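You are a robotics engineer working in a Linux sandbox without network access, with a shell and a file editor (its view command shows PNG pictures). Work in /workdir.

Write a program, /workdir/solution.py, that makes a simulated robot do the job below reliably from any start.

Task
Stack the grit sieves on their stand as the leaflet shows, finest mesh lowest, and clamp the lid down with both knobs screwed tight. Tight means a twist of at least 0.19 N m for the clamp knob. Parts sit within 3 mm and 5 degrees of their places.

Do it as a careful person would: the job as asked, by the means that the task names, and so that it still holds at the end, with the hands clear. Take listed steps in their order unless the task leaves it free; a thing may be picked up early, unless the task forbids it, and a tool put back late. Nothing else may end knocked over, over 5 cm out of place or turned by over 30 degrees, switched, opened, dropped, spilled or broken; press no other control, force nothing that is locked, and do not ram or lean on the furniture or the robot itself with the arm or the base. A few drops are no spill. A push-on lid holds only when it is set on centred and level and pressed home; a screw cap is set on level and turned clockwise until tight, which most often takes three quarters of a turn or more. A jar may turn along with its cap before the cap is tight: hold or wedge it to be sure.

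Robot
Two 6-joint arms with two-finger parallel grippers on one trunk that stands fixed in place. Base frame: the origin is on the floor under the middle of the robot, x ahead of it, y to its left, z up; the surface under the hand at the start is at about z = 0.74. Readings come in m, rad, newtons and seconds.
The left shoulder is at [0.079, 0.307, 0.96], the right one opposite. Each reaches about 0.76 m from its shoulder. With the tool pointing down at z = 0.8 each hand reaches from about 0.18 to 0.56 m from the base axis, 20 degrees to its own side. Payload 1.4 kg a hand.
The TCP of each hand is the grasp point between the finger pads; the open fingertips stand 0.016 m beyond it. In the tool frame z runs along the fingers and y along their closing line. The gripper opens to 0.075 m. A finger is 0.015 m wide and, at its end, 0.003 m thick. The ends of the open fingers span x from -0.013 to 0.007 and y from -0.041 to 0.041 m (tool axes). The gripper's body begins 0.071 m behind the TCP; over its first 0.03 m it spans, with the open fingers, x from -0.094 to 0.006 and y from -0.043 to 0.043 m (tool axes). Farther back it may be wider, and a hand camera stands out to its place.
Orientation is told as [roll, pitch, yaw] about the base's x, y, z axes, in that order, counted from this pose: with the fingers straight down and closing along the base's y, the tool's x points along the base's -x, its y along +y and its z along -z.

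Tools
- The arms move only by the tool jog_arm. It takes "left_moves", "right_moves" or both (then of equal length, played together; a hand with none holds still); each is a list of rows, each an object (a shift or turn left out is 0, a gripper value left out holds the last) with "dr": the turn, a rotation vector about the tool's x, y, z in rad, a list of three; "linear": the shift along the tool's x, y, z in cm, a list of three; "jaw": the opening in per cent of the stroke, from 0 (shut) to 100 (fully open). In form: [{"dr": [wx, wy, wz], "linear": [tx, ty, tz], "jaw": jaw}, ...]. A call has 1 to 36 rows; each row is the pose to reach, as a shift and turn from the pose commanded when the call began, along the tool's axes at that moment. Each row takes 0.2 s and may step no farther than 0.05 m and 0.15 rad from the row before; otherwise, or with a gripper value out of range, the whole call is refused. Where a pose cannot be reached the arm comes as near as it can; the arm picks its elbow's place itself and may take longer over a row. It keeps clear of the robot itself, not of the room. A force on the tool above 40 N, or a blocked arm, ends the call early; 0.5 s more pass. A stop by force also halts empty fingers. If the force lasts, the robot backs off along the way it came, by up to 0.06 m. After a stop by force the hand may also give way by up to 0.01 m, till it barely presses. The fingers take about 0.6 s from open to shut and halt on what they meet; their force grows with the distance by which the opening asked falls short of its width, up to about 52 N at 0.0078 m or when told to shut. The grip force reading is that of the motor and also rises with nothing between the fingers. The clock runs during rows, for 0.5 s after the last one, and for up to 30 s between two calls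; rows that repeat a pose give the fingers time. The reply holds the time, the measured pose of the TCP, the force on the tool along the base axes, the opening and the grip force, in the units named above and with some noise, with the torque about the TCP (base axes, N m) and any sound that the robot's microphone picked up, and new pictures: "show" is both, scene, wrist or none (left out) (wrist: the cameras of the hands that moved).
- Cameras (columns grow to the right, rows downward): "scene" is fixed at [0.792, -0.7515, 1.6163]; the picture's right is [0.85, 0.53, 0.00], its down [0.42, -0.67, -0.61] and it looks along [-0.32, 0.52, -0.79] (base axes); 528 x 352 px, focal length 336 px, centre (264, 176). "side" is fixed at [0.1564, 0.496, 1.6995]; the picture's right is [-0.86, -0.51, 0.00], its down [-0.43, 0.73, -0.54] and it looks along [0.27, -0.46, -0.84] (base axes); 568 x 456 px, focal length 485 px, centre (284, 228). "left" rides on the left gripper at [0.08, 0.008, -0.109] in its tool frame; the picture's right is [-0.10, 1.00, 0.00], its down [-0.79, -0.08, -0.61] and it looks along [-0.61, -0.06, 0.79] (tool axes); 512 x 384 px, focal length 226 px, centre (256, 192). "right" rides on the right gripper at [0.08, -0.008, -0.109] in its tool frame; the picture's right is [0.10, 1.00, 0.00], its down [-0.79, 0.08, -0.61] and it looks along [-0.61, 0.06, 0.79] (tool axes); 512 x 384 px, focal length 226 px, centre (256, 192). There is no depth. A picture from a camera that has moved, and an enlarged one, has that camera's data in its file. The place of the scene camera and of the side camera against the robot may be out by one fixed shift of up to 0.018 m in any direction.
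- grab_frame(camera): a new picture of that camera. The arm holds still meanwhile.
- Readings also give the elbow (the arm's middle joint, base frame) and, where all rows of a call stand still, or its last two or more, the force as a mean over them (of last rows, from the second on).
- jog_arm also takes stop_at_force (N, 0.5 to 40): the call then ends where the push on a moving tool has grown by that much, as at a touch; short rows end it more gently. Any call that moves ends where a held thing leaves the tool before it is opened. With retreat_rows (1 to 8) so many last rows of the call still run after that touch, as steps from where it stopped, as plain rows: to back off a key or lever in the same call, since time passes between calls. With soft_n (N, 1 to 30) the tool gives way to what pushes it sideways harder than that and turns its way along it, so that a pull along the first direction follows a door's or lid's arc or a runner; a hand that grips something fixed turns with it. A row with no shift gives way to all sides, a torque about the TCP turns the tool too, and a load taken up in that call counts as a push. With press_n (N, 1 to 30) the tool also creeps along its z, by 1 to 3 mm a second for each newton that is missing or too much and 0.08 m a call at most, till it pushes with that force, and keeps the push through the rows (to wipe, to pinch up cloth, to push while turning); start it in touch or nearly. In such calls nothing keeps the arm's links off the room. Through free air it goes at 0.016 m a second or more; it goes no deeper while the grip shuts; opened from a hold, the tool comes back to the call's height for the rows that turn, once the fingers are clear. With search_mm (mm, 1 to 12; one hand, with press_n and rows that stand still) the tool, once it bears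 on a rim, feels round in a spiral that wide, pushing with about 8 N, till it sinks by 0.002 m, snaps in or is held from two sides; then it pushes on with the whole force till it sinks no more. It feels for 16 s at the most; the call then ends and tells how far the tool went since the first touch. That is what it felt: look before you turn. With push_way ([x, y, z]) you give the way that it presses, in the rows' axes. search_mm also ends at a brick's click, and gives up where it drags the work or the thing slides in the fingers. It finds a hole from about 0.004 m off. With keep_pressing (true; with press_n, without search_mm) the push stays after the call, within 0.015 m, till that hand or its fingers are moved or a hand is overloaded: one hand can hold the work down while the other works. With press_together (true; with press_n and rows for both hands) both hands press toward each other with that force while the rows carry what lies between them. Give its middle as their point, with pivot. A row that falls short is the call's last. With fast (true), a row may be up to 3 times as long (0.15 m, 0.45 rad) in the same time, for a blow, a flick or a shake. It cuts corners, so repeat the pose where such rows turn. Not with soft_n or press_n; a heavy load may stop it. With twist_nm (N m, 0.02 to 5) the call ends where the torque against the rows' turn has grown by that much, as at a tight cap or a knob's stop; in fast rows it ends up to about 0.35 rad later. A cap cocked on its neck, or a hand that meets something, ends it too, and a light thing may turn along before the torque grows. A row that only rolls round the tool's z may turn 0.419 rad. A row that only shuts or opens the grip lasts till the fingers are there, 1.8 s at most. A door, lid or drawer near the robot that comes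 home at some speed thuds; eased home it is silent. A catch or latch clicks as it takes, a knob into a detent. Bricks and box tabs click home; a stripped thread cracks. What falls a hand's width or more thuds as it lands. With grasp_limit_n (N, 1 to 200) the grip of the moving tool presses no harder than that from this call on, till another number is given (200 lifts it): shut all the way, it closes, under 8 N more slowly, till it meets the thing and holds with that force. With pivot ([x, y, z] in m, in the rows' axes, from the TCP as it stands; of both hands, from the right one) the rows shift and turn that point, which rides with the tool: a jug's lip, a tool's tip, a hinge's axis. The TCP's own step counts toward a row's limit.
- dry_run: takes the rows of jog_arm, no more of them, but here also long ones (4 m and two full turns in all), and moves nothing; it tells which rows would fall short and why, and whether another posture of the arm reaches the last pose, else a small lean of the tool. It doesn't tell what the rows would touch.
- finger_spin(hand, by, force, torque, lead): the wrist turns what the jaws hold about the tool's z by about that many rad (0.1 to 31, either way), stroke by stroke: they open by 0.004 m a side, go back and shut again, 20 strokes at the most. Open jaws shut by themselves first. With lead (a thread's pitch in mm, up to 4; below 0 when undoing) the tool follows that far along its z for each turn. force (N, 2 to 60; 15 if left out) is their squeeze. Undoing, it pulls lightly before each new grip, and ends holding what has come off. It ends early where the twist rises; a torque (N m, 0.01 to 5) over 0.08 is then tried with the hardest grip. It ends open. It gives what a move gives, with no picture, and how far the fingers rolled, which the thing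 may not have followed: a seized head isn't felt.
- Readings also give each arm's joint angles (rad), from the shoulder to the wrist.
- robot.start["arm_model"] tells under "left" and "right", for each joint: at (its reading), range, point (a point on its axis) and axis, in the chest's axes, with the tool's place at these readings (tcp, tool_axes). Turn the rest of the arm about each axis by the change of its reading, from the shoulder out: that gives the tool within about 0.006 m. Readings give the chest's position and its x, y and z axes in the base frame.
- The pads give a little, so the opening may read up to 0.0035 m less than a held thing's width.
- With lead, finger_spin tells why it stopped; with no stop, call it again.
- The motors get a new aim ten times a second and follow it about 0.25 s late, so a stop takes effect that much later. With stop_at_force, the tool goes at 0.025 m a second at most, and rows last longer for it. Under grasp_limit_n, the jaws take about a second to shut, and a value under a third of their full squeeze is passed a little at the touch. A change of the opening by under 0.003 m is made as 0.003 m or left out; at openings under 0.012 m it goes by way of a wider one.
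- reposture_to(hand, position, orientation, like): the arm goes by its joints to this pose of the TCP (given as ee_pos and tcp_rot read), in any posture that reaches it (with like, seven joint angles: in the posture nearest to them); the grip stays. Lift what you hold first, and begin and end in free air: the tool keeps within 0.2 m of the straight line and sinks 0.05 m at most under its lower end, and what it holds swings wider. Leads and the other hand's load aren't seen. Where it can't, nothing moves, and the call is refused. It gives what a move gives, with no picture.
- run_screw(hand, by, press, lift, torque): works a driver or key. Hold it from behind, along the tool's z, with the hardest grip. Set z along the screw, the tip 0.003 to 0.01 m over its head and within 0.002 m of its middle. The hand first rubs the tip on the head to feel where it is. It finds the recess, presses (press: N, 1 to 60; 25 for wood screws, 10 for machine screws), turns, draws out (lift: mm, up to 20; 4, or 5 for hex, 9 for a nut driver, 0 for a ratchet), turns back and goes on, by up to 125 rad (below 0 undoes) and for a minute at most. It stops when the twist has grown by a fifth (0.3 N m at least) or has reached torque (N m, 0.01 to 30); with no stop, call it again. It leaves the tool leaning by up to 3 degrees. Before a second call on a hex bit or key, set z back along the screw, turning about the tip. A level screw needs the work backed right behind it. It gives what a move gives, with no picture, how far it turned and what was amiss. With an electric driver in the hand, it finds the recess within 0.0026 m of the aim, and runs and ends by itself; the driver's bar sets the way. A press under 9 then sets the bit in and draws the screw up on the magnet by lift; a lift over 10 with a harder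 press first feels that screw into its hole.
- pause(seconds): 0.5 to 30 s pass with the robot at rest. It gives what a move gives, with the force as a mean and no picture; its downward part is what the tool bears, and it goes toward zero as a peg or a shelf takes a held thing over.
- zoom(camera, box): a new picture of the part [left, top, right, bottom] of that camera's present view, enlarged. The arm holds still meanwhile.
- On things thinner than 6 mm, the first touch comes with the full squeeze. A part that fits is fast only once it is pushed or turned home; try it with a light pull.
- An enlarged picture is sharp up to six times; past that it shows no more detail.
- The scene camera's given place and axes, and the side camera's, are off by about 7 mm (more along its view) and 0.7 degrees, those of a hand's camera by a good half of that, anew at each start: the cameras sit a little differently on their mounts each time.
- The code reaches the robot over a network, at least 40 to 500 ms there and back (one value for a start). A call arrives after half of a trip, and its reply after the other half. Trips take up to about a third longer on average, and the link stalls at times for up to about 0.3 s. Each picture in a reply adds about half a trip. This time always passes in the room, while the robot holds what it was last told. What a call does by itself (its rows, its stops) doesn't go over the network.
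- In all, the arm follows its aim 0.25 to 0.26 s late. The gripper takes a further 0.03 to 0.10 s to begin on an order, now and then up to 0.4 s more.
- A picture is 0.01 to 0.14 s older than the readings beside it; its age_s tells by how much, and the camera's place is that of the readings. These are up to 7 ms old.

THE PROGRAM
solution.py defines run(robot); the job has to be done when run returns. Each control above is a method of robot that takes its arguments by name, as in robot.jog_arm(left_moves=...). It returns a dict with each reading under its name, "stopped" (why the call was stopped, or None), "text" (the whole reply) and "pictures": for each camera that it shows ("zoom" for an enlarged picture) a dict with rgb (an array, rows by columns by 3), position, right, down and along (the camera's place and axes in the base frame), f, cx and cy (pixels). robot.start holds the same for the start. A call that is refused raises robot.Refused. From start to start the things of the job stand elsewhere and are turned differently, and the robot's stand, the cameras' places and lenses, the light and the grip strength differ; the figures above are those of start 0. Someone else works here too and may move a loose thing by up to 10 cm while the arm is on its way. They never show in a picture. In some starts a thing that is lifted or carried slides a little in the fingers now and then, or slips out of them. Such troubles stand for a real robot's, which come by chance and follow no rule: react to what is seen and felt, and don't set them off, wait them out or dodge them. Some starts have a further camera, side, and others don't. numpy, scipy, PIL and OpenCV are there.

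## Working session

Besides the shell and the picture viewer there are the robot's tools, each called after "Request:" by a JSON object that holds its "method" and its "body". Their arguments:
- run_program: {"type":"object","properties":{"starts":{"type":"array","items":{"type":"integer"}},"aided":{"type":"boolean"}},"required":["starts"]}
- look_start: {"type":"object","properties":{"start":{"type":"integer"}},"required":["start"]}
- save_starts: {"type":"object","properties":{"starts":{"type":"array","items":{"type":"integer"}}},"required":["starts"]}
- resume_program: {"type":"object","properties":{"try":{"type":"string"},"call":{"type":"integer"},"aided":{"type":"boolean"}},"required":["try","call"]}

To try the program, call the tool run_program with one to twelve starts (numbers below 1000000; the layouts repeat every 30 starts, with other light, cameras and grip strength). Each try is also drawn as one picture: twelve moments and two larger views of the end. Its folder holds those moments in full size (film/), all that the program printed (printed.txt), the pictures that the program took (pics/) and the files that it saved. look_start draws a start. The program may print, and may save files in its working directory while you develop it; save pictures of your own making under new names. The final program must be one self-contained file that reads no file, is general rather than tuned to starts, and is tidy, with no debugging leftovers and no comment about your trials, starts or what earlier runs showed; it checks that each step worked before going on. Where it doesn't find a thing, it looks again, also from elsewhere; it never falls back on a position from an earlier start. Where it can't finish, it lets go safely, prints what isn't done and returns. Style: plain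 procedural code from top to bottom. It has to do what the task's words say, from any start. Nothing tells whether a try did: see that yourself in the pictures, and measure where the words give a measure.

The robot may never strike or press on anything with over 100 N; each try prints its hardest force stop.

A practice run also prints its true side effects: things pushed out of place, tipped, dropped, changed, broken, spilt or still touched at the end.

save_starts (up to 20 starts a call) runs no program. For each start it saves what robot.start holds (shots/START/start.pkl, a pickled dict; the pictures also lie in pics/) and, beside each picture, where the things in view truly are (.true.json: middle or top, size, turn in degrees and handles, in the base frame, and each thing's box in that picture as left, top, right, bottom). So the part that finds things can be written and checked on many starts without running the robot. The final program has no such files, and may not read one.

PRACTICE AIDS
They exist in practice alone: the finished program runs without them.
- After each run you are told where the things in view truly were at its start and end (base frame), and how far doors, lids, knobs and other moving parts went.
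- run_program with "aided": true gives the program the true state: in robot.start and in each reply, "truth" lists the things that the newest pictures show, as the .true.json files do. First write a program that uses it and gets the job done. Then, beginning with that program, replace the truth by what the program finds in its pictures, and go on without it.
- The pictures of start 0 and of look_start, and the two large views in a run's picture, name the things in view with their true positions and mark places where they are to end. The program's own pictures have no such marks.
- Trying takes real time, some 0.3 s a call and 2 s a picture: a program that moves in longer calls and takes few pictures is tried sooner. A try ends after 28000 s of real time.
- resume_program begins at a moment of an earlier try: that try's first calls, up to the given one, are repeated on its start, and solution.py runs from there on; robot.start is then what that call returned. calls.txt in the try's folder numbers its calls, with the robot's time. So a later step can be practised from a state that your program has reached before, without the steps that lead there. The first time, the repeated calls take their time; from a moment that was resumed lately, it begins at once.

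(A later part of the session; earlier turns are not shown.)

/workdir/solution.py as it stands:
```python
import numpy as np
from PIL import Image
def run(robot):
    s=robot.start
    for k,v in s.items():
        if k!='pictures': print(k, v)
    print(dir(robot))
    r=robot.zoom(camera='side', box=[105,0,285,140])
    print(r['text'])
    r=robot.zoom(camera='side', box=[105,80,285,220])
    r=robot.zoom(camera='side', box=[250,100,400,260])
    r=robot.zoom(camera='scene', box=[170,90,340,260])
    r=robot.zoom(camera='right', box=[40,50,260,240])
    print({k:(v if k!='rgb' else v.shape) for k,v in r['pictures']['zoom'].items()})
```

```bash
cd /workdir/dev; cat > kin.py <<'E'
import numpy as np
import cv2
from scipy.spatial.transform import Rotation

SIDE = {'left': -1.0, 'right': 1.0}
DOWN = np.diag([-1.0, 1.0, -1.0])
Q_LOW = np.array([-2.58, -1.535, 0.035, -1.535, 0.035, -2.059])
Q_HIGH = np.array([3.01, 2.059, 3.054, 1.535, 3.106, 2.059])
UPPER, FORE, FORE_BEND, WRIST = 0.264, np.hypot(0.06, 0.245), np.arctan2(0.06, 0.245), 0.074
TCP_OFFSET = np.array([0.044, 0.0, 0.1663])


def rot(axis, a):
    c, s = np.cos(a), np.sin(a)
    if axis == 0:
        return np.array([[1, 0, 0], [0, c, -s], [0, s, c]])
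    if axis == 1:
        return np.array([[c, 0, s], [0, 1, 0], [-s, 0, c]])
    return np.array([[c, -s, 0], [s, c, 0], [0, 0, 1]])


def expm(v):
    return cv2.Rodrigues(np.asarray(v, float))[0]


def logm(R):
    return Rotation.from_matrix(R).as_rotvec()


def pose(R, p):
    T = np.eye(4)
    T[:3, :3], T[:3, 3] = R, p
    return T


def inv(T):
    return pose(T[:3, :3].T, -T[:3, :3].T @ T[:3, 3])


def arm_base(hand):
    return np.array([0.06, -0.3 * SIDE[hand], 0.96])


def chain(hand, q):
    s = SIDE[hand]
    R1 = rot(2, s * q[0])
    R2 = R1 @ rot(1, q[1])
    R3 = R2 @ rot(1, q[2])
    R4 = R3 @ rot(1, q[3])
    R5 = R4 @ rot(0, s * (q[4] - np.pi / 2))
    R6 = R5 @ rot(2, s * q[5])
    shoulder = arm_base(hand) + 0.02 * R1[:, 0]
    elbow = shoulder + UPPER * R2[:, 2]
    wrist = elbow + R3 @ [-0.06, 0, 0.245]
    hub = wrist + WRIST * R4[:, 2]
    points = np.array([arm_base(hand), shoulder, elbow, wrist, hub, hub])
    axes = np.array([[0, 0, s], R1[:, 1], R1[:, 1], R1[:, 1], s * R4[:, 0], s * R5[:, 2]])
    return points, axes, pose(R6, hub + R6 @ TCP_OFFSET)


def fk(hand, q):
    return chain(hand, q)[2]


def ik(hand, T, margin=0.03):
    s = SIDE[hand]
    R = T[:3, :3]
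    hub = T[:3, 3] - R @ TCP_OFFSET - arm_base(hand)
    az = np.arctan2(hub[1], hub[0])
    M = rot(2, -az) @ R
    yaw = -np.arcsin(np.clip(M[1, 2], -1, 1))
    pitch = np.arctan2(M[0, 2], M[2, 2]) % (2 * np.pi)
    roll = np.arctan2(M[1, 0], M[1, 1])
    r = np.hypot(hub[0], hub[1]) - 0.02 - WRIST * np.sin(pitch)
    z = hub[2] - WRIST * np.cos(pitch)
    c = (r * r + z * z - UPPER ** 2 - FORE ** 2) / (2 * UPPER * FORE)
    if abs(c) > 1:
        return None
    bend = np.arccos(c)
    q2 = np.arctan2(r, z) - np.arctan2(FORE * np.sin(bend), UPPER + FORE * c)
    q3 = bend + FORE_BEND
    q = np.array([s * az, q2, q3, pitch - q2 - q3, s * yaw + np.pi / 2, s * roll])
    return q if np.all(q > Q_LOW + margin) and np.all(q < Q_HIGH - margin) else None


def read_pose(reply, hand):
    return pose(Rotation.from_euler('xyz', reply[hand + '_tcp_rot']).as_matrix() @ DOWN, reply[hand + '_ee_pos'])


def read_joints(reply, hand):
    return np.array(reply[hand + '_joint angles'])[[0, 1, 3, 4, 5, 6]]


def tool_rotation(yaw, pitch=0.0, roll=0.0):
    return rot(2, yaw) @ rot(1, -pitch) @ rot(0, roll) @ DOWN
E
cat > /tmp/a.py <<'E'
import sys; sys.path.insert(0,'/workdir/dev')
from kin import *
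import pickle
np.set_printoptions(precision=4,suppress=True,linewidth=150)
for s in (0,1,2,5):
  st=pickle.load(open(f'/workdir/shots/{s}/start.pkl','rb'))
  for h in('left','right'):
    q=read_joints(st,h);T=read_pose(st,h)
    print((fk(h,q)-T)[:3,3], logm(fk(h,q)[:3,:3].T@T[:3,:3]), ik(h,T)-q)
E
python3 /tmp/a.py
cat > base0.py <<'E'
import pickle, time
LOG=[]
ST={}
def note(kind,kw,r):
    LOG.append((kind,kw,r)); 
    if 'left_ee_pos' in r: ST['r']=r
    return r
def save(name='log.pkl'):
    pickle.dump(LOG,open(name,'wb'))
def call(robot,name,**kw):
    return note(name,kw,getattr(robot,name)(**kw))
def rows_for(C,Ts,jaw=None):
    rows=[]
    for T in Ts:
        D=inv(C)@T
        row={'dr':logm(D[:3,:3]).tolist(),'linear':(100*D[:3,3]).tolist()}
        if jaw is not None: row['jaw']=jaw
        rows.append(row)
    return rows
def line(A,B,step=0.03,turn=0.12):
    w=logm(A[:3,:3].T@B[:3,:3]); d=B[:3,3]-A[:3,3]
    n=max(1,int(np.ceil(max(np.linalg.norm(w)/turn,np.linalg.norm(d)/step))))
    return [pose(A[:3,:3]@expm(w*k/n),A[:3,3]+d*k/n) for k in range(1,n+1)]
def go(robot,h,T,jaw=None,step=0.03,hold=0,**kw):
    Ts=line(ST[h],T,step)+[T]*hold
    while Ts:
        part,Ts=Ts[:36],Ts[36:]
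        r=call(robot,'jog_arm',**{h+'_moves':rows_for(ST[h],part,jaw)},**kw)
        ST[h]=part[-1]
        LOG[-1][1]['cmd']=ST[h]
        if r['stopped']: print('STOPPED',r['stopped']); break
    return r
def begin(robot):
    note('start',{},robot.start)
    for h in SIDE: ST[h]=read_pose(robot.start,h)
def show(h,tag=''):
    r=ST['r'];T=read_pose(r,h)
    print(tag,'t',r['time_s'],'p',np.round(T[:3,3],4),'err mm',np.round(1000*(T[:3,3]-ST[h][:3,3]),1),'deg',np.round(np.degrees(logm(T[:3,:3]@ST[h][:3,:3].T)),2),'F',r[h+'_force'],'M',r[h+'_torque'],'w',r[h+'_grip_width'],r[h+'_grip_force'])
CAMP={'left':np.array([0.0807,0.008,-0.1093]),'right':np.array([0.0806,-0.007,-0.1093])}
def zoom_at(robot,h,p,half,pic):
    d=np.array(p)-pic['position']; z=d@pic['along']
    u=pic['cx']+pic['f']*(d@pic['right'])/z; v=pic['cy']+pic['f']*(d@pic['down'])/z
    H,W=pic['rgb'].shape[:2]
    hh=pic['f']*half/z; hw=hh*W/H
    box=[max(0,u-hw),max(0,v-hh),min(W,u+hw),min(H,v+hh)]
    return call(robot,'zoom',camera=h,box=[int(b) for b in box])
E
cat > e1.py <<'E'
def run(robot):
    begin(robot)
    try:
        h='left'
        go(robot,'right',pose(tool_rotation(0),[0.3,-0.4,1.0]))
        for p,yaw,z in (((0.396,0.216,0.76),0,0.84),((0.406,0.072,0.76),-0.3,0.84),((0.435,0.42,0.76),0,0.84)):
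            go(robot,h,pose(tool_rotation(yaw),[p[0]-0.02,p[1],z+0.06]))
            r=go(robot,h,pose(tool_rotation(yaw),[p[0]+0.01,p[1],z]),show='wrist'); show(h)
            print(r['text'])
            zoom_at(robot,h,p,0.07,r['pictures'][h])
        # friction tests
        T0=pose(tool_rotation(0),[0.42,0.3,0.9]); go(robot,h,T0); show(h,'base')
        for ax in range(3):
            for d in (1,2,3,4,6,8,6,4,2,0,-2,-4,-6,0):
                T=T0.copy();T[ax,3]+=d/1000
                go(robot,h,T); show(h,f'ax{ax} {d}')
        call(robot,'pause',seconds=2);show(h,'pause')
        h='right'
        for p,yaw,z,half in (((0.353,-0.45,0.75),0,0.83,0.06),((0.301,-0.288,0.75),0,0.81,0.03)):
            go(robot,h,pose(tool_rotation(yaw),[p[0]-0.02,p[1],z+0.06]))
            r=go(robot,h,pose(tool_rotation(yaw),[p[0]+0.01,p[1],z]),show='wrist'); show(h)
            zoom_at(robot,h,p,half,r['pictures'][h])
        r=go(robot,h,pose(tool_rotation(-0.4,0.7),[0.56,-0.57,0.84]),show='wrist'); show(h)
        zoom_at(robot,h,(0.6,-0.593,0.75),0.07,r['pictures'][h])
        r=go(robot,h,pose(tool_rotation(0),[0.3,-0.4,1.0]),show='wrist',jaw=0,hold=3); show(h)
    finally:
        save()
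E
cat kin.py base0.py e1.py > ../solution.py
```

```text
[-0.0003  0.0002  0.0002] [-0.0008 -0.0005  0.    ] [ 0.0014  0.0001  0.0006 -0.0015  0.0006  0.0014]
[ 0.     -0.0001  0.0003] [ 0.0013 -0.0004  0.    ] [ 0.0011 -0.      0.0013 -0.0013  0.0014  0.0011]
[0.0001 0.0003 0.0002] [-0.0003  0.0032 -0.001 ] [ 0.0012  0.0025 -0.0012  0.0019  0.0008  0.0022]Traceback (most recent call last):
  File "/tmp/a.py", line 9, in <module>
    print((fk(h,q)-T)[:3,3], logm(fk(h,q)[:3,:3].T@T[:3,:3]), ik(h,T)-q)
                                                              ~~~~~~~^~
TypeError: unsupported operand type(s) for -: 'NoneType' and 'float'
```

Request:
{"method": "run_program", "body": {"starts": [0]}}

```text
start 0: the program ran to its end; ended at 86 s after 63 calls; force stops 0; side effects: none; picture: runs/003_start0/film.png
truly, at the start (base frame, m): sieve stand middle [0.46, -0.093, 0.863], turned -88.0 degrees; catch pan middle [0.406, 0.072, 0.757], turned -90.0 degrees; sieve frame middle [0.612, -0.028, 0.758], turned -87.0 degrees; red mesh insert middle [0.544, -0.282, 0.752], turned 84.0 degrees; sieve frame middle [0.613, 0.168, 0.758], turned 44.0 degrees; yellow mesh insert middle [0.353, -0.45, 0.752], turned 171.0 degrees; sieve frame middle [0.602, 0.314, 0.758], turned -63.0 degrees; green mesh insert middle [0.418, -0.265, 0.752], turned -100.0 degrees; sieve frame middle [0.396, 0.216, 0.758], turned 94.0 degrees; blue mesh insert middle [0.485, -0.412, 0.752], turned -91.0 degrees; filling collar middle [0.435, 0.42, 0.762], turned -5.0 degrees; sieve lid middle [0.6, -0.593, 0.755], turned 14.0 degrees; clamp bar middle [0.312, -0.134, 0.746], turned 83.0 degrees; clamp knob middle [0.301, -0.288, 0.747], turned 163.0 degrees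; clamp knob middle [0.461, -0.519, 0.747], turned 54.0 degrees; small blue echeveria middle [0.386, 0.771, 0.77], turned -90.0 degrees
truly, at the end (base frame, m): sieve stand middle [0.46, -0.093, 0.863], turned -88.0 degrees; catch pan middle [0.406, 0.072, 0.757], turned -90.0 degrees; sieve frame middle [0.612, -0.028, 0.758], turned -87.0 degrees; red mesh insert middle [0.544, -0.282, 0.752], turned 84.0 degrees; sieve frame middle [0.613, 0.168, 0.758], turned 44.0 degrees; yellow mesh insert middle [0.353, -0.45, 0.752], turned 171.0 degrees; sieve frame middle [0.602, 0.314, 0.758], turned -63.0 degrees; green mesh insert middle [0.418, -0.265, 0.752], turned -100.0 degrees; sieve frame middle [0.396, 0.216, 0.758], turned 94.0 degrees; blue mesh insert middle [0.485, -0.412, 0.752], turned -91.0 degrees; filling collar middle [0.435, 0.42, 0.762], turned -5.0 degrees; sieve lid middle [0.6, -0.593, 0.755], turned 14.0 degrees; clamp bar middle [0.312, -0.134, 0.746], turned 83.0 degrees; clamp knob middle [0.301, -0.288, 0.747], turned 163.0 degrees; clamp knob middle [0.461, -0.519, 0.747], turned 54.0 degrees
 [0.4194 0.2996 0.9008] err mm [-0.6 -0.4 -1.2] deg [-0.11  0.11  0.  ] F [-2.1, 0.8, -1.7] M [0.0, 0.01, 0.0] w 0.0751 0.0
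ax2 3 t 53.2 p [0.4193 0.2995 0.902 ] err mm [-0.7 -0.5 -1. ] deg [-0.11  0.11  0.11] F [-0.8, -0.2, -0.2] M [-0.02, 0.01, 0.02] w 0.0751 0.1
ax2 4 t 54.3 p [0.4193 0.2991 0.9026] err mm [-0.7 -0.9 -1.4] deg [-0.11  0.11  0.  ] F [0.4, 0.2, 0.1] M [0.0, 0.07, -0.01] w 0.0751 0.0
ax2 6 t 55.4 p [0.4194 0.2992 0.9049] err mm [-0.6 -0.8 -1.1] deg [-0.11  0.11  0.  ] F [-0.5, 0.6, 0.1] M [0.0, 0.04, 0.01] w 0.0751 0.0
ax2 8 t 56.5 p [0.4192 0.2994 0.907 ] err mm [-0.8 -0.6 -1. ] deg [-0.11  0.11  0.  ] F [-1.9, -0.3, -0.3] M [0.0, 0.03, -0.01] w 0.0751 0.0
ax2 6 t 57.6 p [0.4205 0.2995 0.9068] err mm [ 0.5 -0.5  0.8] deg [-0.11  0.   -0.  ] F [-0.2, -0.6, 1.4] M [0.01, -0.03, 0.01] w 0.0751 0.1
ax2 4 t 58.7 p [0.4197 0.2997 0.9052] err mm [-0.3 -0.3  1.2] deg [-0.11  0.11  0.  ] F [0.4, -0.6, -0.5] M [0.0, 0.02, -0.01] w 0.0751 0.0
ax2 2 t 59.9 p [0.4201 0.2996 0.903 ] err mm [ 0.1 -0.4  1. ] deg [-0.11  0.   -0.  ] F [-0.3, -0.3, 0.5] M [-0.03, 0.01, -0.02] w 0.0751 0.1
ax2 0 t 61.0 p [0.42   0.2995 0.901 ] err mm [ 0.  -0.5  1. ] deg [-0.11  0.   -0.  ] F [0.2, -0.5, 0.8] M [0.01, 0.04, -0.01] w 0.0751 0.1
ax2 -2 t 62.1 p [0.4197 0.2996 0.899 ] err mm [-0.3 -0.4  1. ] deg [-0.11  0.11  0.  ] F [-0.8, 0.6, 0.1] M [-0.02, 0.03, 0.01] w 0.0751 0.2
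ax2 -4 t 63.2 p [0.4195 0.2993 0.8977] err mm [-0.5 -0.7  1.7] deg [-0.11  0.   -0.  ] F [0.5, -0.5, 0.8] M [0.0, -0.02, 0.0] w 0.0751 0.0
ax2 -6 t 64.3 p [0.4193 0.2993 0.8944] err mm [-0.7 -0.7  0.4] deg [-0.11  0.11  0.  ] F [-0.5, 0.1, 1.0] M [-0.02, -0.01, -0.01] w 0.0751 0.1
ax2 0 t 65.4 p [0.4201 0.2996 0.8991] err mm [ 0.1 -0.4 -0.9] deg [-0.11  0.11  0.  ] F [-0.3, 0.3, 0.0] M [-0.01, -0.01, 0.03] w 0.0751 0.1
pause t 68.3 p [0.4202 0.2996 0.8991] err mm [ 0.2 -0.4 -0.9] deg [-0.11  0.11  0.  ] F [-0.6, -0.3, 0.4] M [-0.01, -0.03, 0.02] w 0.0751 0.0
 t 71.7 p [ 0.3617 -0.451   0.8315] err mm [-1.3 -1.   1.5] deg [-0.11  0.11  0.17] F [0.2, 1.5, 0.2] M [-0.02, 0.01, 0.02] w 0.0751 0.0
 t 76.4 p [ 0.3091 -0.2878  0.8112] err mm [-1.9  0.2  1.2] deg [ 0.11 -0.    0.  ] F [-1.5, 0.4, 0.4] M [-0.01, -0.03, 0.0] w 0.0751 0.1
 t 80.7 p [ 0.5587 -0.5706  0.839 ] err mm [-1.3 -0.6 -1. ] deg [-0.12  0.05  0.  ] F [-1.9, 1.2, 0.7] M [0.0, 0.03, -0.03] w 0.0751 0.1
 t 85.4 p [ 0.2988 -0.3998  0.9996] err mm [-1.2  0.2 -0.4] deg [ 0.17 -0.11 -0.23] F [-0.3, 0.1, -0.9] M [0.04, 0.01, 0.02] w 0.0 32.5
```

```bash
cd /workdir/runs/003_start0; ls . pics | head -70 | tr '\n' ' '; head -24 printed.txt; grep '^ax' printed.txt | head -28 | cut -c1-150; cat > /workdir/dev/mont.py <<'E'
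import sys,cv2,numpy as np
out=sys.argv[1];nc=int(sys.argv[2]);fs=sys.argv[3:]
ims=[cv2.imread(f) for f in fs]
H=max(i.shape[0] for i in ims);W=max(i.shape[1] for i in ims)
P=[]
for f,i in zip(fs,ims):
    c=np.zeros((H,W,3),np.uint8);c[:i.shape[0],:i.shape[1]]=i
    cv2.putText(c,f.split('/')[-1][:-4],(4,14),0,0.45,(255,255,0),1);P.append(c)
while len(P)%nc:P.append(np.zeros((H,W,3),np.uint8))
cv2.imwrite(out,np.vstack([np.hstack(P[i:i+nc]) for i in range(0,len(P),nc)]))
E
python3 /workdir/dev/mont.py /tmp/m.png 3 pics/*zoom.png; python3 /workdir/dev/mont.py /tmp/m2.png 3 $(ls pics/*left.png pics/*right.png | grep -v 000_ | tail -6)
```

```text
.: calls.txt film film.png log.pkl pics printed.txt solution.py  pics: 000_left.json 000_left.png 000_right.json 000_right.png 000_scene.json 000_scene.png 000_side.json 000_side.png 003_left.json 003_left.png 005_zoom.json 005_zoom.png 007_left.json 007_left.png 008_zoom.json 008_zoom.png 011_left.json 011_left.png 013_zoom.json 013_zoom.png 068_right.json 068_right.png 069_zoom.json 069_zoom.png 072_right.json 072_right.png 073_zoom.json 073_zoom.png 074_right.json 074_right.png 076_zoom.json 076_zoom.png 077_right.json 077_right.png  t 6.0 p [0.405  0.2164 0.8419] err mm [-1.   0.4  1.9] deg [ 0.   -0.    0.11] F [-0.5, 0.1, -0.5] M [0.03, 0.02, 0.01] w 0.0751 0.2
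time_s: 6.0
left_ee_pos: [0.405, 0.2164, 0.8419]
left_tcp_rot: [0.0, 0.0, 0.002]
left_force: [-0.5, 0.1, -0.5]
left_torque: [0.03, 0.02, 0.01]
left_grip_width: 0.0751
left_grip_force: 0.2
left_joint angles: [0.213, 0.583, 0.0, 1.627, 0.93, 1.571, 0.215]
left_elbow: [0.2221, 0.2651, 1.1798]
right_ee_pos: [0.2993, -0.4008, 0.9996]
right_tcp_rot: [-0.002, -0.003, -0.001]
right_force: [-0.2, -0.3, -0.5]
right_torque: [-0.02, 0.02, 0.02]
right_grip_width: 0.0751
right_grip_force: 0.0
right_joint angles: [-0.342, 0.108, 0.0, 1.634, 1.398, 1.571, -0.34]
right_elbow: [0.106, -0.316, 1.2219]
left joints allow a turn about the tool's z of: [2.269, -1.92]
chest position: [-0.0001, 0.0001, 0.9599]
chest axes: [[1.0, 0.0, 0.0], [0.0, 1.0, 0.0], [0.0, 0.0, 1.0]]
 t 10.4 p [0.4157 0.0733 0.8408] err mm [-0.3  1.3  0.8] deg [ 0.5  -0.33  0.29] F [-1.8, 1.2, 0.3] M [0.01, -0.02, -0.02] w 0.0751 0.1
time_s: 10.4
left_ee_pos: [0.4157, 0.0733, 0.8408]
ax0 1 t 19.9 p [0.4216 0.3004 0.899 ] err mm [ 0.6  0.4 -1. ] deg [-0.11  0.11 -0.23] F [-1.4, 0.5, -0.6] M [0.02, -0.03, -0.01] w 0.0751 0.0
ax0 2 t 21.0 p [0.4228 0.2999 0.9009] err mm [ 0.8 -0.1  0.9] deg [-0.11 -0.06 -0.23] F [-1.2, 0.7, -0.3] M [-0.01, 0.0, 0.01] w 0.0751 0.0
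ax0 3 t 22.1 p [0.4228 0.2999 0.9009] err mm [-0.2 -0.1  0.9] deg [-0.11 -0.06 -0.11] F [-1.0, 0.1, -0.5] M [0.0, -0.04, -0.01] w 0.0751 0.0
ax0 4 t 23.2 p [0.4245 0.3    0.9002] err mm [0.5 0.  0.2] deg [-0.11 -0.06 -0.11] F [-1.4, 0.3, 0.1] M [-0.01, -0.01, -0.03] w 0.0751 0.0
ax0 6 t 24.3 p [0.4263 0.2996 0.9003] err mm [ 0.3 -0.4  0.3] deg [-0.11 -0.06 -0.23] F [-0.5, -0.1, 0.0] M [-0.01, -0.03, 0.01] w 0.0751 0.0
ax0 8 t 25.4 p [0.4277 0.2998 0.9002] err mm [-0.3 -0.2  0.2] deg [-0.11 -0.06 -0.23] F [-2.2, 0.3, 0.5] M [-0.03, 0.0, 0.02] w 0.0751 0.1
ax0 6 t 26.5 p [0.4259 0.2993 0.8989] err mm [-0.1 -0.7 -1.1] deg [-0.11  0.17 -0.23] F [0.4, 0.0, 0.0] M [0.03, 0.01, 0.01] w 0.0751 0.1
ax0 4 t 27.6 p [0.4241 0.2998 0.8991] err mm [ 0.1 -0.2 -0.9] deg [-0.11  0.17 -0.23] F [0.7, -0.6, -0.1] M [0.0, 0.02, -0.02] w 0.0751 0.1
ax0 2 t 28.8 p [0.4216 0.3    0.8995] err mm [-0.4  0.  -0.5] deg [-0.11  0.17 -0.11] F [2.0, 0.6, -1.9] M [-0.02, 0.01, -0.01] w 0.0751 0.1
ax0 0 t 29.9 p [0.4191 0.2997 0.8999] err mm [-0.9 -0.3 -0.1] deg [-0.11  0.17 -0.11] F [1.3, -0.2, 1.3] M [-0.03, -0.02, 0.02] w 0.0751 0.0
ax0 -2 t 31.0 p [0.4171 0.2998 0.8994] err mm [-0.9 -0.2 -0.6] deg [-0.11  0.29 -0.11] F [0.5, -0.2, -0.6] M [-0.02, -0.04, -0.02] w 0.0751 0.1
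ax0 -4 t 32.1 p [0.4155 0.2992 0.8999] err mm [-0.5 -0.8 -0.1] deg [-0.11  0.29 -0.23] F [0.5, 0.4, 0.1] M [0.0, 0.02, 0.0] w 0.0751 0.0
ax0 -6 t 33.2 p [0.414  0.2994 0.9004] err mm [ 0.  -0.6  0.4] deg [-0.11  0.17 -0.11] F [2.9, 0.1, -0.4] M [0.0, -0.02, -0.04] w 0.0751 0.1
ax0 0 t 34.3 p [0.4202 0.2995 0.9003] err mm [ 0.2 -0.5  0.3] deg [-0.11 -0.11 -0.11] F [0.0, 0.4, -0.6] M [-0.02, -0.01, 0.0] w 0.0751 0.0
ax1 1 t 35.4 p [0.4202 0.3008 0.9007] err mm [ 0.2 -0.2  0.7] deg [-0.11 -0.11 -0.  ] F [0.9, -0.2, 0.1] M [0.02, 0.0, 0.0] w 0.0751 0.1
ax1 2 t 36.5 p [0.4203 0.3013 0.9006] err mm [ 0.3 -0.7  0.6] deg [-0.11 -0.11  0.11] F [0.3, 0.8, -0.3] M [0.0, 0.01, 0.01] w 0.0751 0.1
ax1 3 t 37.6 p [0.42   0.302  0.8999] err mm [ 0.  -1.  -0.1] deg [-0.11 -0.11  0.11] F [-1.1, 0.5, -0.5] M [-0.02, -0.01, 0.0] w 0.0751 0.0
ax1 4 t 38.8 p [0.4201 0.3033 0.9006] err mm [ 0.1 -0.7  0.6] deg [-0.11 -0.11  0.11] F [-1.1, -0.3, 0.2] M [0.03, 0.01, 0.0] w 0.0751 0.1
ax1 6 t 39.9 p [0.4202 0.306  0.9007] err mm [0.2 0.  0.7] deg [-0.11 -0.    0.11] F [-1.9, 1.2, -0.8] M [-0.02, 0.01, -0.02] w 0.0751 0.0
ax1 8 t 41.0 p [0.4198 0.3076 0.8999] err mm [-0.2 -0.4 -0.1] deg [-0.11 -0.    0.11] F [-0.9, -0.1, 0.3] M [0.0, 0.0, 0.01] w 0.0751 0.1
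ax1 6 t 42.1 p [0.4197 0.3062 0.9002] err mm [-0.3  0.2  0.2] deg [-0.11  0.11  0.  ] F [-0.3, 0.2, -1.1] M [0.0, -0.02, 0.0] w 0.0751 0.0
ax1 4 t 43.2 p [0.4202 0.3041 0.9005] err mm [0.2 0.1 0.5] deg [-0.06 -0.11 -0.11] F [-0.3, -0.5, -0.6] M [-0.03, 0.03, -0.02] w 0.0751 0.1
ax1 2 t 44.3 p [0.4205 0.3021 0.9006] err mm [0.5 0.1 0.6] deg [-0.06 -0.11 -0.11] F [-1.1, 0.9, 0.9] M [0.04, 0.02, -0.01] w 0.0751 0.1
ax1 0 t 45.4 p [0.4206 0.3001 0.9002] err mm [0.6 0.1 0.2] deg [-0.06 -0.11 -0.11] F [0.0, 0.0, 0.6] M [0.01, 0.03, -0.02] w 0.0751 0.2
ax1 -2 t 46.5 p [0.4203 0.298  0.9003] err mm [0.3 0.  0.3] deg [-0.06  0.   -0.17] F [-0.6, -0.2, -0.2] M [0.01, 0.01, 0.02] w 0.0751 0.1
ax1 -4 t 47.6 p [0.4205 0.2959 0.9004] err mm [ 0.5 -0.1  0.4] deg [-0.06  0.   -0.17] F [-0.6, 0.4, 0.3] M [0.03, -0.01, -0.04] w 0.0751 0.0
ax1 -6 t 48.7 p [0.4203 0.2939 0.8999] err mm [ 0.3 -0.1 -0.1] deg [-0.06  0.   -0.11] F [0.0, 0.2, 1.5] M [0.01, 0.03, -0.03] w 0.0751 0.0
ax1 0 t 49.9 p [0.4201 0.299  0.9003] err mm [ 0.1 -1.   0.3] deg [-0.06  0.   -0.  ] F [-0.5, -0.5, -0.4] M [0.04, 0.01, 0.01] w 0.0751 0.1
```

View /tmp/m.png

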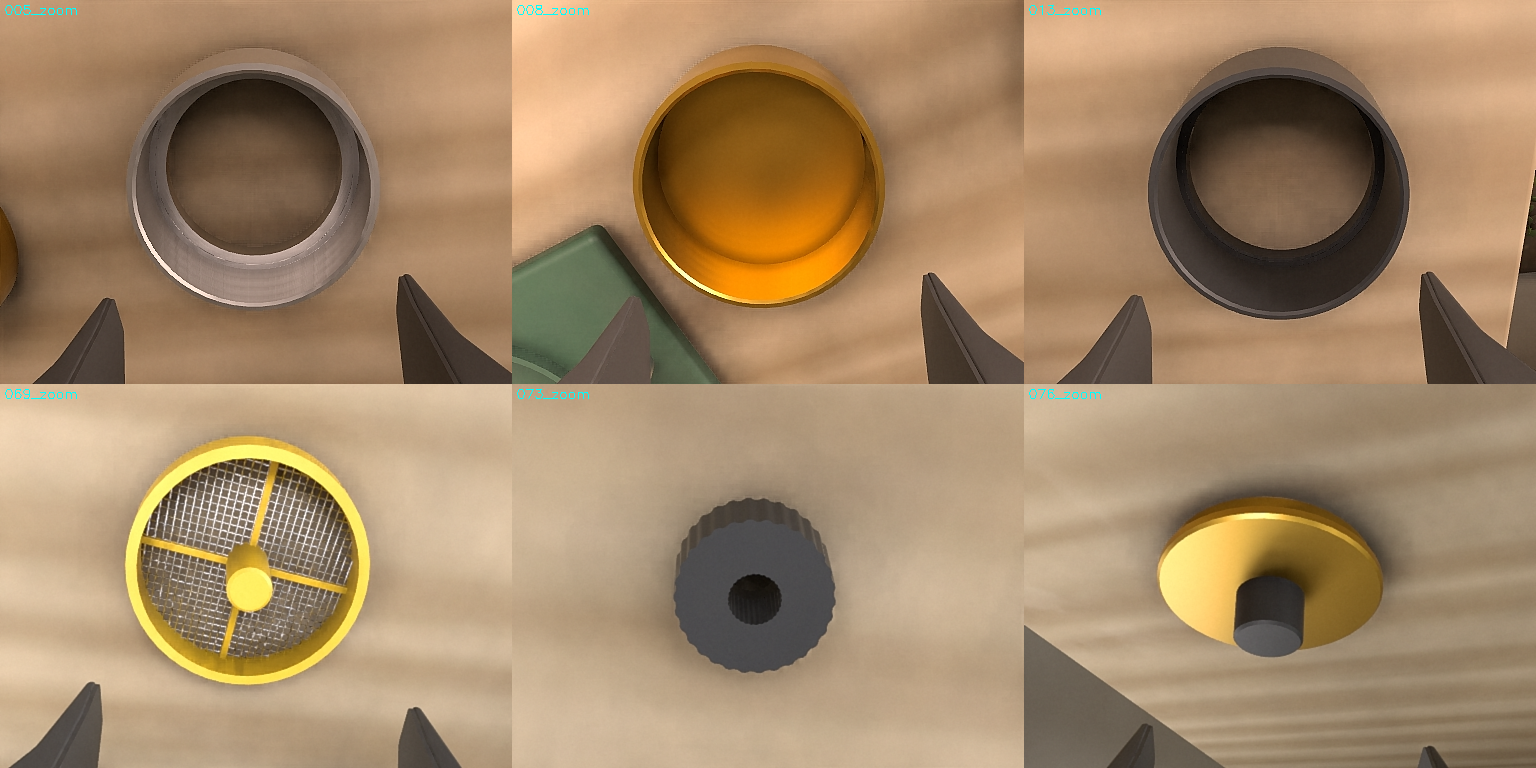

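View /tmp/m2.png

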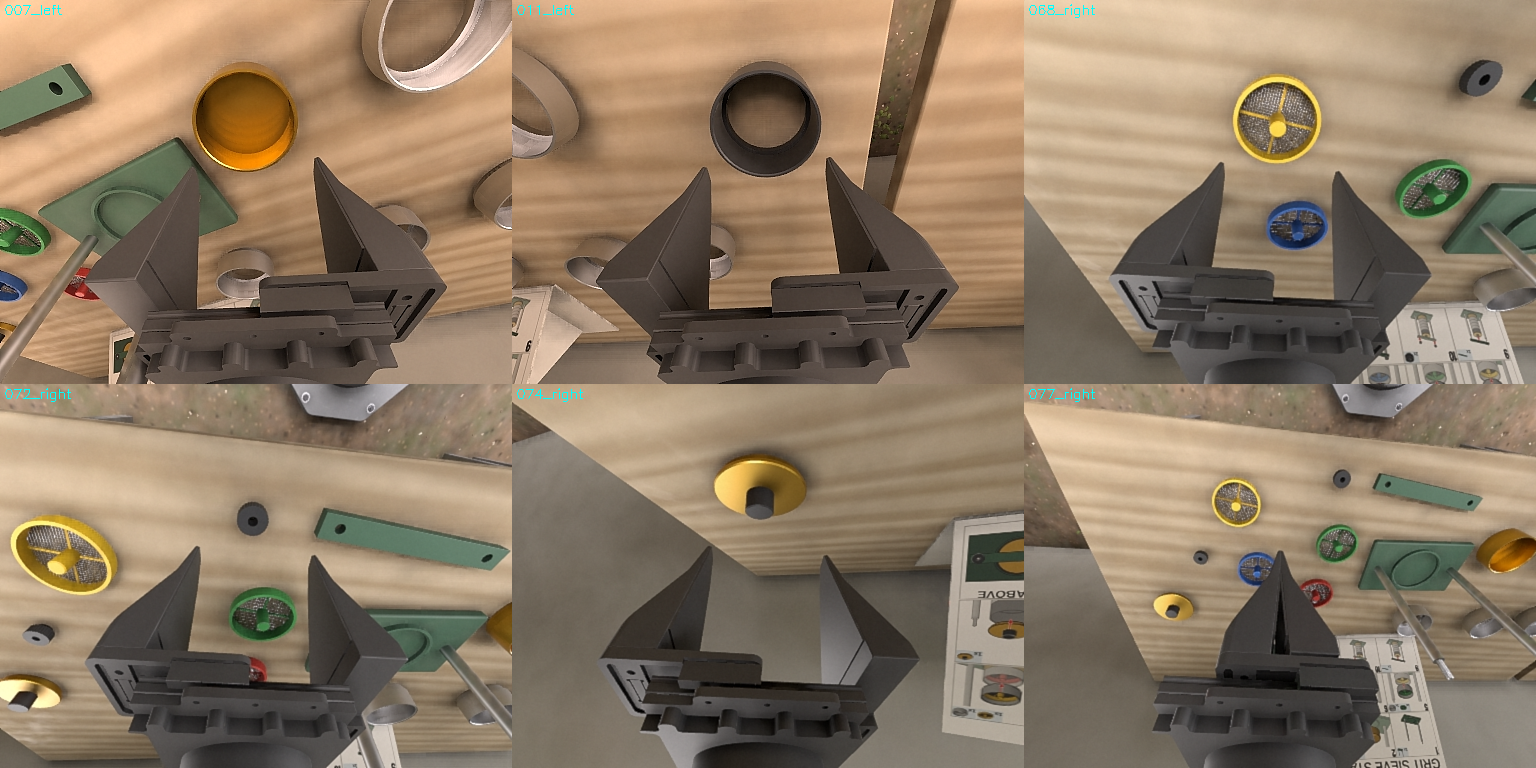

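```bash
cd /workdir/dev; cat > e2.py <<'E'
def run(robot):
    begin(robot)
    try:
        h='left'
        go(robot,'right',pose(tool_rotation(0),[0.3,-0.4,1.0]))
        # side views of rings
        for p,yaw,pit,tcp in (((0.602,0.314,0.758),0,0.8,(0.58,0.314,0.80)),):
            go(robot,h,pose(tool_rotation(yaw,pit),[tcp[0],tcp[1],0.95]))
            r=go(robot,h,pose(tool_rotation(yaw,pit),[tcp[0],tcp[1],0.84]),show='wrist'); show(h)
            zoom_at(robot,h,p,0.05,r['pictures'][h])
        r=go(robot,h,pose(tool_rotation(0,0.0),[0.43,0.314,0.95]))
        r=go(robot,h,pose(tool_rotation(0,0.0),[0.43,0.314,0.79]),show='wrist',jaw=100); show(h)
        zoom_at(robot,h,(0.602,0.314,0.758),0.055,r['pictures'][h])
        r=go(robot,h,pose(tool_rotation(0,0.0),[0.40,0.216,0.86]))
        r=go(robot,h,pose(tool_rotation(0,0.0),[0.41,0.216,0.82]),show='wrist'); show(h)
        for p in ((0.396,0.216+0.035,0.765),(0.396+0.035,0.216,0.765),(0.396-0.038,0.216,0.765)):
            zoom_at(robot,h,p,0.022,r['pictures'][h])
        r=go(robot,h,pose(tool_rotation(0,0.0),[0.35,0.3,1.0]))
        h='right'
        r=go(robot,h,pose(tool_rotation(0.6,0.6),[0.40,-0.26,1.03]),show='wrist'); show(h)
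        zoom_at(robot,h,(0.463,-0.168,0.975),0.035,r['pictures'][h])
        r=go(robot,h,pose(tool_rotation(0.6,0.0),[0.39,-0.22,0.84]),show='wrist'); show(h)
        zoom_at(robot,h,(0.46,-0.093,0.75),0.09,r['pictures'][h])
        # gripper views
        r=go(robot,h,pose(tool_rotation(0,0.0),[0.30,-0.25,1.05]))
        r=go(robot,'left',pose(tool_rotation(0,0.0),[0.30,0.1,1.03]))
        r=go(robot,h,pose(tool_rotation(1.57,0.9),[0.27,-0.12,1.10]),show='wrist'); show(h)
        zoom_at(robot,h,(0.30,0.1,1.14),0.15,r['pictures'][h])
        r=go(robot,'left',pose(tool_rotation(-1.57,0.0),[0.30,0.12,1.03]))
        r=call(robot,'grab_frame',camera='right')
        zoom_at(robot,h,(0.30,0.1,1.14),0.15,r['pictures'][h])
    finally:
        save()
E
cat kin.py base0.py e2.py > ../solution.py; cat > /tmp/a.py <<'E'
import sys; sys.path.insert(0,'/workdir/dev')
from kin import *
for h,a,p in (('left',(0,.8),(0.58,0.314,0.84)),('right',(.6,.6),[0.40,-0.26,1.03]),('right',(1.57,.9),[0.27,-0.12,1.10]),('left',(-1.57,0),[0.30,0.12,1.03]),('left',(0,0),[0.30,0.1,1.03]),('right',(0,0),[0.30,-0.25,1.05])):
    print(ik(h,pose(tool_rotation(*a),p),0))
E
python3 /tmp/a.py
```

```text
[-0.03244419  0.59650323  1.80006104 -0.05470853  1.54752427 -0.02260817]
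[ 0.02558622 -0.05458419  1.73570662  0.93913183  1.25897316 -0.49060714]
[ 0.35192198 -0.2367135   1.68685805  1.28086746  0.74497763 -1.03613824]
None
None
None
```

```bash
cd /workdir/dev; cat > /tmp/a.py <<'E'
import sys; sys.path.insert(0,'/workdir/dev')
from kin import *
rs=np.arange(0.05,0.8,0.005)
for yaw,sg in ((0,1),(45,1),(90,1),(110,-1)):
  print('yaw',yaw,'sign',sg)
  for z in (0.76,0.85,0.92,0.96,0.99,1.02,1.05,1.1,1.15):
    s=f'z={z:.2f} '
    for pit in (0,10,20,30,40,50,60):
        ok=[r for r in rs if ik('left',pose(tool_rotation(np.radians(yaw),sg*np.radians(pit)),[0.06+r,0.3,z])) is not None]
        s+=f'| {pit}: '+(f'{min(ok):.2f}-{max(ok):.3f}' if ok else '   none   ')
    print(s)
E
python3 /tmp/a.py
```

```text
yaw 0 sign 1
z=0.76 | 0: 0.06-0.490| 10: 0.10-0.530| 20: 0.14-0.575| 30: 0.19-0.615| 40: 0.23-0.655| 50: 0.27-0.690| 60: 0.32-0.720
z=0.85 | 0: 0.05-0.470| 10: 0.05-0.515| 20: 0.05-0.560| 30: 0.07-0.600| 40: 0.11-0.645| 50: 0.23-0.685| 60: 0.29-0.720
z=0.92 | 0: 0.05-0.435| 10: 0.05-0.490| 20: 0.05-0.535| 30: 0.05-0.580| 40: 0.08-0.625| 50: 0.13-0.670| 60: 0.17-0.705
z=0.96 | 0: 0.05-0.400| 10: 0.05-0.465| 20: 0.05-0.515| 30: 0.05-0.560| 40: 0.07-0.610| 50: 0.10-0.655| 60: 0.15-0.695
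z=0.99 | 0: 0.09-0.355| 10: 0.07-0.440| 20: 0.06-0.500| 30: 0.06-0.545| 40: 0.07-0.595| 50: 0.10-0.640| 60: 0.13-0.685
z=1.02 | 0: 0.16-0.285| 10: 0.11-0.400| 20: 0.08-0.475| 30: 0.07-0.525| 40: 0.07-0.575| 50: 0.10-0.625| 60: 0.12-0.670
z=1.05 | 0:    none   | 10: 0.17-0.345| 20: 0.11-0.445| 30: 0.08-0.505| 40: 0.07-0.555| 50: 0.10-0.610| 60: 0.12-0.655
z=1.10 | 0:    none   | 10:    none   | 20: 0.21-0.345| 30: 0.13-0.455| 40: 0.09-0.515| 50: 0.10-0.570| 60: 0.12-0.625
z=1.15 | 0:    none   | 10:    none   | 20:    none   | 30: 0.24-0.350| 40: 0.14-0.460| 50: 0.10-0.525| 60: 0.12-0.585
yaw 45 sign 1
z=0.76 | 0: 0.07-0.500| 10: 0.10-0.530| 20: 0.13-0.560| 30: 0.15-0.590| 40: 0.17-0.620| 50: 0.18-0.645| 60: 0.14-0.665
z=0.85 | 0: 0.05-0.485| 10: 0.05-0.515| 20: 0.05-0.545| 30: 0.05-0.575| 40: 0.08-0.605| 50: 0.11-0.635| 60: 0.14-0.665
z=0.92 | 0: 0.05-0.445| 10: 0.05-0.485| 20: 0.05-0.520| 30: 0.07-0.555| 40: 0.09-0.585| 50: 0.11-0.615| 60: 0.14-0.650
z=0.96 | 0: 0.06-0.410| 10: 0.06-0.460| 20: 0.07-0.500| 30: 0.08-0.535| 40: 0.11-0.570| 50: 0.13-0.600| 60: 0.15-0.635
z=0.99 | 0: 0.10-0.370| 10: 0.08-0.430| 20: 0.08-0.480| 30: 0.10-0.520| 40: 0.12-0.550| 50: 0.14-0.590| 60: 0.16-0.625
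z=1.02 | 0: 0.17-0.295| 10: 0.13-0.385| 20: 0.11-0.450| 30: 0.12-0.495| 40: 0.13-0.535| 50: 0.15-0.570| 60: 0.17-0.610
z=1.05 | 0:    none   | 10: 0.21-0.305| 20: 0.16-0.405| 30: 0.15-0.470| 40: 0.15-0.515| 50: 0.17-0.550| 60: 0.18-0.595
z=1.10 | 0:    none   | 10:    none   | 20:    none   | 30: 0.23-0.380| 40: 0.20-0.460| 50: 0.19-0.510| 60: 0.20-0.560
z=1.15 | 0:    none   | 10:    none   | 20:    none   | 30:    none   | 40:    none   | 50: 0.24-0.455| 60: 0.23-0.510
yaw 90 sign 1
z=0.76 | 0: 0.09-0.530| 10: 0.10-0.530| 20: 0.10-0.530| 30: 0.11-0.525| 40: 0.19-0.520| 50: 0.31-0.505| 60:    none   
z=0.85 | 0: 0.05-0.515| 10: 0.05-0.515| 20: 0.05-0.510| 30: 0.11-0.505| 40: 0.19-0.495| 50: 0.31-0.480| 60:    none   
z=0.92 | 0: 0.05-0.475| 10: 0.05-0.475| 20: 0.07-0.470| 30: 0.11-0.465| 40: 0.19-0.450| 50: 0.31-0.415| 60:    none   
z=0.96 | 0: 0.08-0.440| 10: 0.09-0.440| 20: 0.11-0.430| 30: 0.14-0.420| 40: 0.19-0.395| 50:    none   | 60:    none   
z=0.99 | 0: 0.13-0.400| 10: 0.13-0.395| 20: 0.16-0.385| 30: 0.20-0.360| 40:    none   | 50:    none   | 60:    none   
z=1.02 | 0: 0.20-0.325| 10: 0.22-0.315| 20:    none   | 30:    none   | 40:    none   | 50:    none   | 60:    none   
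z=1.05 | 0:    none   | 10:    none   | 20:    none   | 30:    none   | 40:    none   | 50:    none   | 60:    none   
z=1.10 | 0:    none   | 10:    none   | 20:    none   | 30:    none   | 40:    none   | 50:    none   | 60:    none   
z=1.15 | 0:    none   | 10:    none   | 20:    none   | 30:    none   | 40:    none   | 50:    none   | 60:    none   
yaw 110 sign -1
z=0.76 | 0: 0.11-0.545| 10: 0.10-0.555| 20: 0.05-0.565| 30: 0.05-0.570| 40: 0.05-0.570| 50: 0.05-0.570| 60: 0.05-0.570
z=0.85 | 0: 0.05-0.530| 10: 0.05-0.545| 20: 0.05-0.555| 30: 0.05-0.560| 40: 0.05-0.570| 50: 0.05-0.570| 60: 0.05-0.575
z=0.92 | 0: 0.06-0.490| 10: 0.05-0.510| 20: 0.05-0.530| 30: 0.05-0.545| 40: 0.05-0.555| 50: 0.05-0.560| 60: 0.05-0.570
z=0.96 | 0: 0.10-0.455| 10: 0.10-0.480| 20: 0.10-0.505| 30: 0.10-0.520| 40: 0.11-0.540| 50: 0.11-0.550| 60: 0.11-0.560
z=0.99 | 0: 0.14-0.415| 10: 0.13-0.450| 20: 0.14-0.475| 30: 0.15-0.500| 40: 0.15-0.520| 50: 0.17-0.535| 60: 0.18-0.550
z=1.02 | 0: 0.22-0.340| 10: 0.19-0.400| 20: 0.19-0.435| 30: 0.19-0.465| 40: 0.20-0.490| 50: 0.21-0.515| 60: 0.23-0.535
z=1.05 | 0:    none   | 10:    none   | 20: 0.27-0.355| 30: 0.25-0.410| 40: 0.25-0.450| 50: 0.26-0.480| 60: 0.28-0.510
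z=1.10 | 0:    none   | 10:    none   | 20:    none   | 30:    none   | 40:    none   | 50:    none   | 60:    none   
z=1.15 | 0:    none   | 10:    none   | 20:    none   | 30:    none   | 40:    none   | 50:    none   | 60:    none   
```

```bash
cd /workdir/dev; cat > e2.py <<'E'
def run(robot):
    begin(robot)
    try:
        h='left'
        go(robot,'right',pose(tool_rotation(0),[0.3,-0.4,1.0]))
        for p,yaw,pit,tcp in (((0.602,0.314,0.758),0,0.8,(0.58,0.314,0.80)),):
            go(robot,h,pose(tool_rotation(yaw,pit),[tcp[0],tcp[1],0.95]))
            r=go(robot,h,pose(tool_rotation(yaw,pit),[tcp[0],tcp[1],0.85]),show='wrist'); show(h)
            zoom_at(robot,h,p,0.05,r['pictures'][h])
        r=go(robot,h,pose(tool_rotation(0,0.0),[0.43,0.314,0.95]))
        r=go(robot,h,pose(tool_rotation(0,0.0),[0.47,0.314,0.79]),show='wrist',jaw=100); show(h)
        zoom_at(robot,h,(0.602,0.314,0.758),0.055,r['pictures'][h])
        r=go(robot,h,pose(tool_rotation(0,0.0),[0.43,0.314,0.86]))
        r=go(robot,h,pose(tool_rotation(0,0.0),[0.40,0.216,0.86]))
        r=go(robot,h,pose(tool_rotation(0,0.0),[0.41,0.216,0.82]),show='wrist'); show(h)
        for p in ((0.396,0.216+0.035,0.765),(0.396+0.035,0.216,0.765),(0.396-0.038,0.216,0.765)):
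            zoom_at(robot,h,p,0.022,r['pictures'][h])
        r=go(robot,h,pose(tool_rotation(0,0.0),[0.35,0.3,1.0]))
        h='right'
        r=go(robot,h,pose(tool_rotation(0.6,0.6),[0.40,-0.26,1.03]),show='wrist'); show(h)
        zoom_at(robot,h,(0.463,-0.168,0.975),0.035,r['pictures'][h])
        r=go(robot,h,pose(tool_rotation(0.6,0.0),[0.35,-0.25,0.95]))
        r=go(robot,h,pose(tool_rotation(0.6,0.0),[0.36,-0.22,0.84]),show='wrist'); show(h)
        zoom_at(robot,h,(0.46,-0.093,0.75),0.09,r['pictures'][h])
        # gripper views
        r=go(robot,h,pose(tool_rotation(0,0.0),[0.30,-0.25,1.0]))
        r=go(robot,'left',pose(tool_rotation(0,0.0),[0.30,0.12,0.95]))
        r=go(robot,h,pose(tool_rotation(1.57,0.9),[0.27,-0.1,1.04]),show='wrist'); show(h)
        zoom_at(robot,h,(0.30,0.12,1.07),0.16,r['pictures'][h])
        r=go(robot,'left',pose(tool_rotation(-1.57,0.0),[0.30,0.14,0.95]))
        r=call(robot,'grab_frame',camera='right')
        zoom_at(robot,h,(0.30,0.14,1.07),0.16,r['pictures'][h])
        r=go(robot,'left',pose(tool_rotation(0,0.0),[0.30,0.3,0.98]))
        # push test on the post
        r=go(robot,h,pose(tool_rotation(0.3,0.5),[0.35,-0.2,0.95]),jaw=0)
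        r=go(robot,h,pose(tool_rotation(0.3,0.6),[0.41,-0.183,0.80]),jaw=0,show='wrist');show(h)
        r=go(robot,h,pose(tool_rotation(0.3,0.6),[0.47,-0.166,0.80]),jaw=0,stop_at_force=15,step=0.005,show='wrist');show(h)
        print(r['text'])
    finally:
        save()
E
cat kin.py base0.py e2.py > ../solution.py
```

```text
(no output)
```

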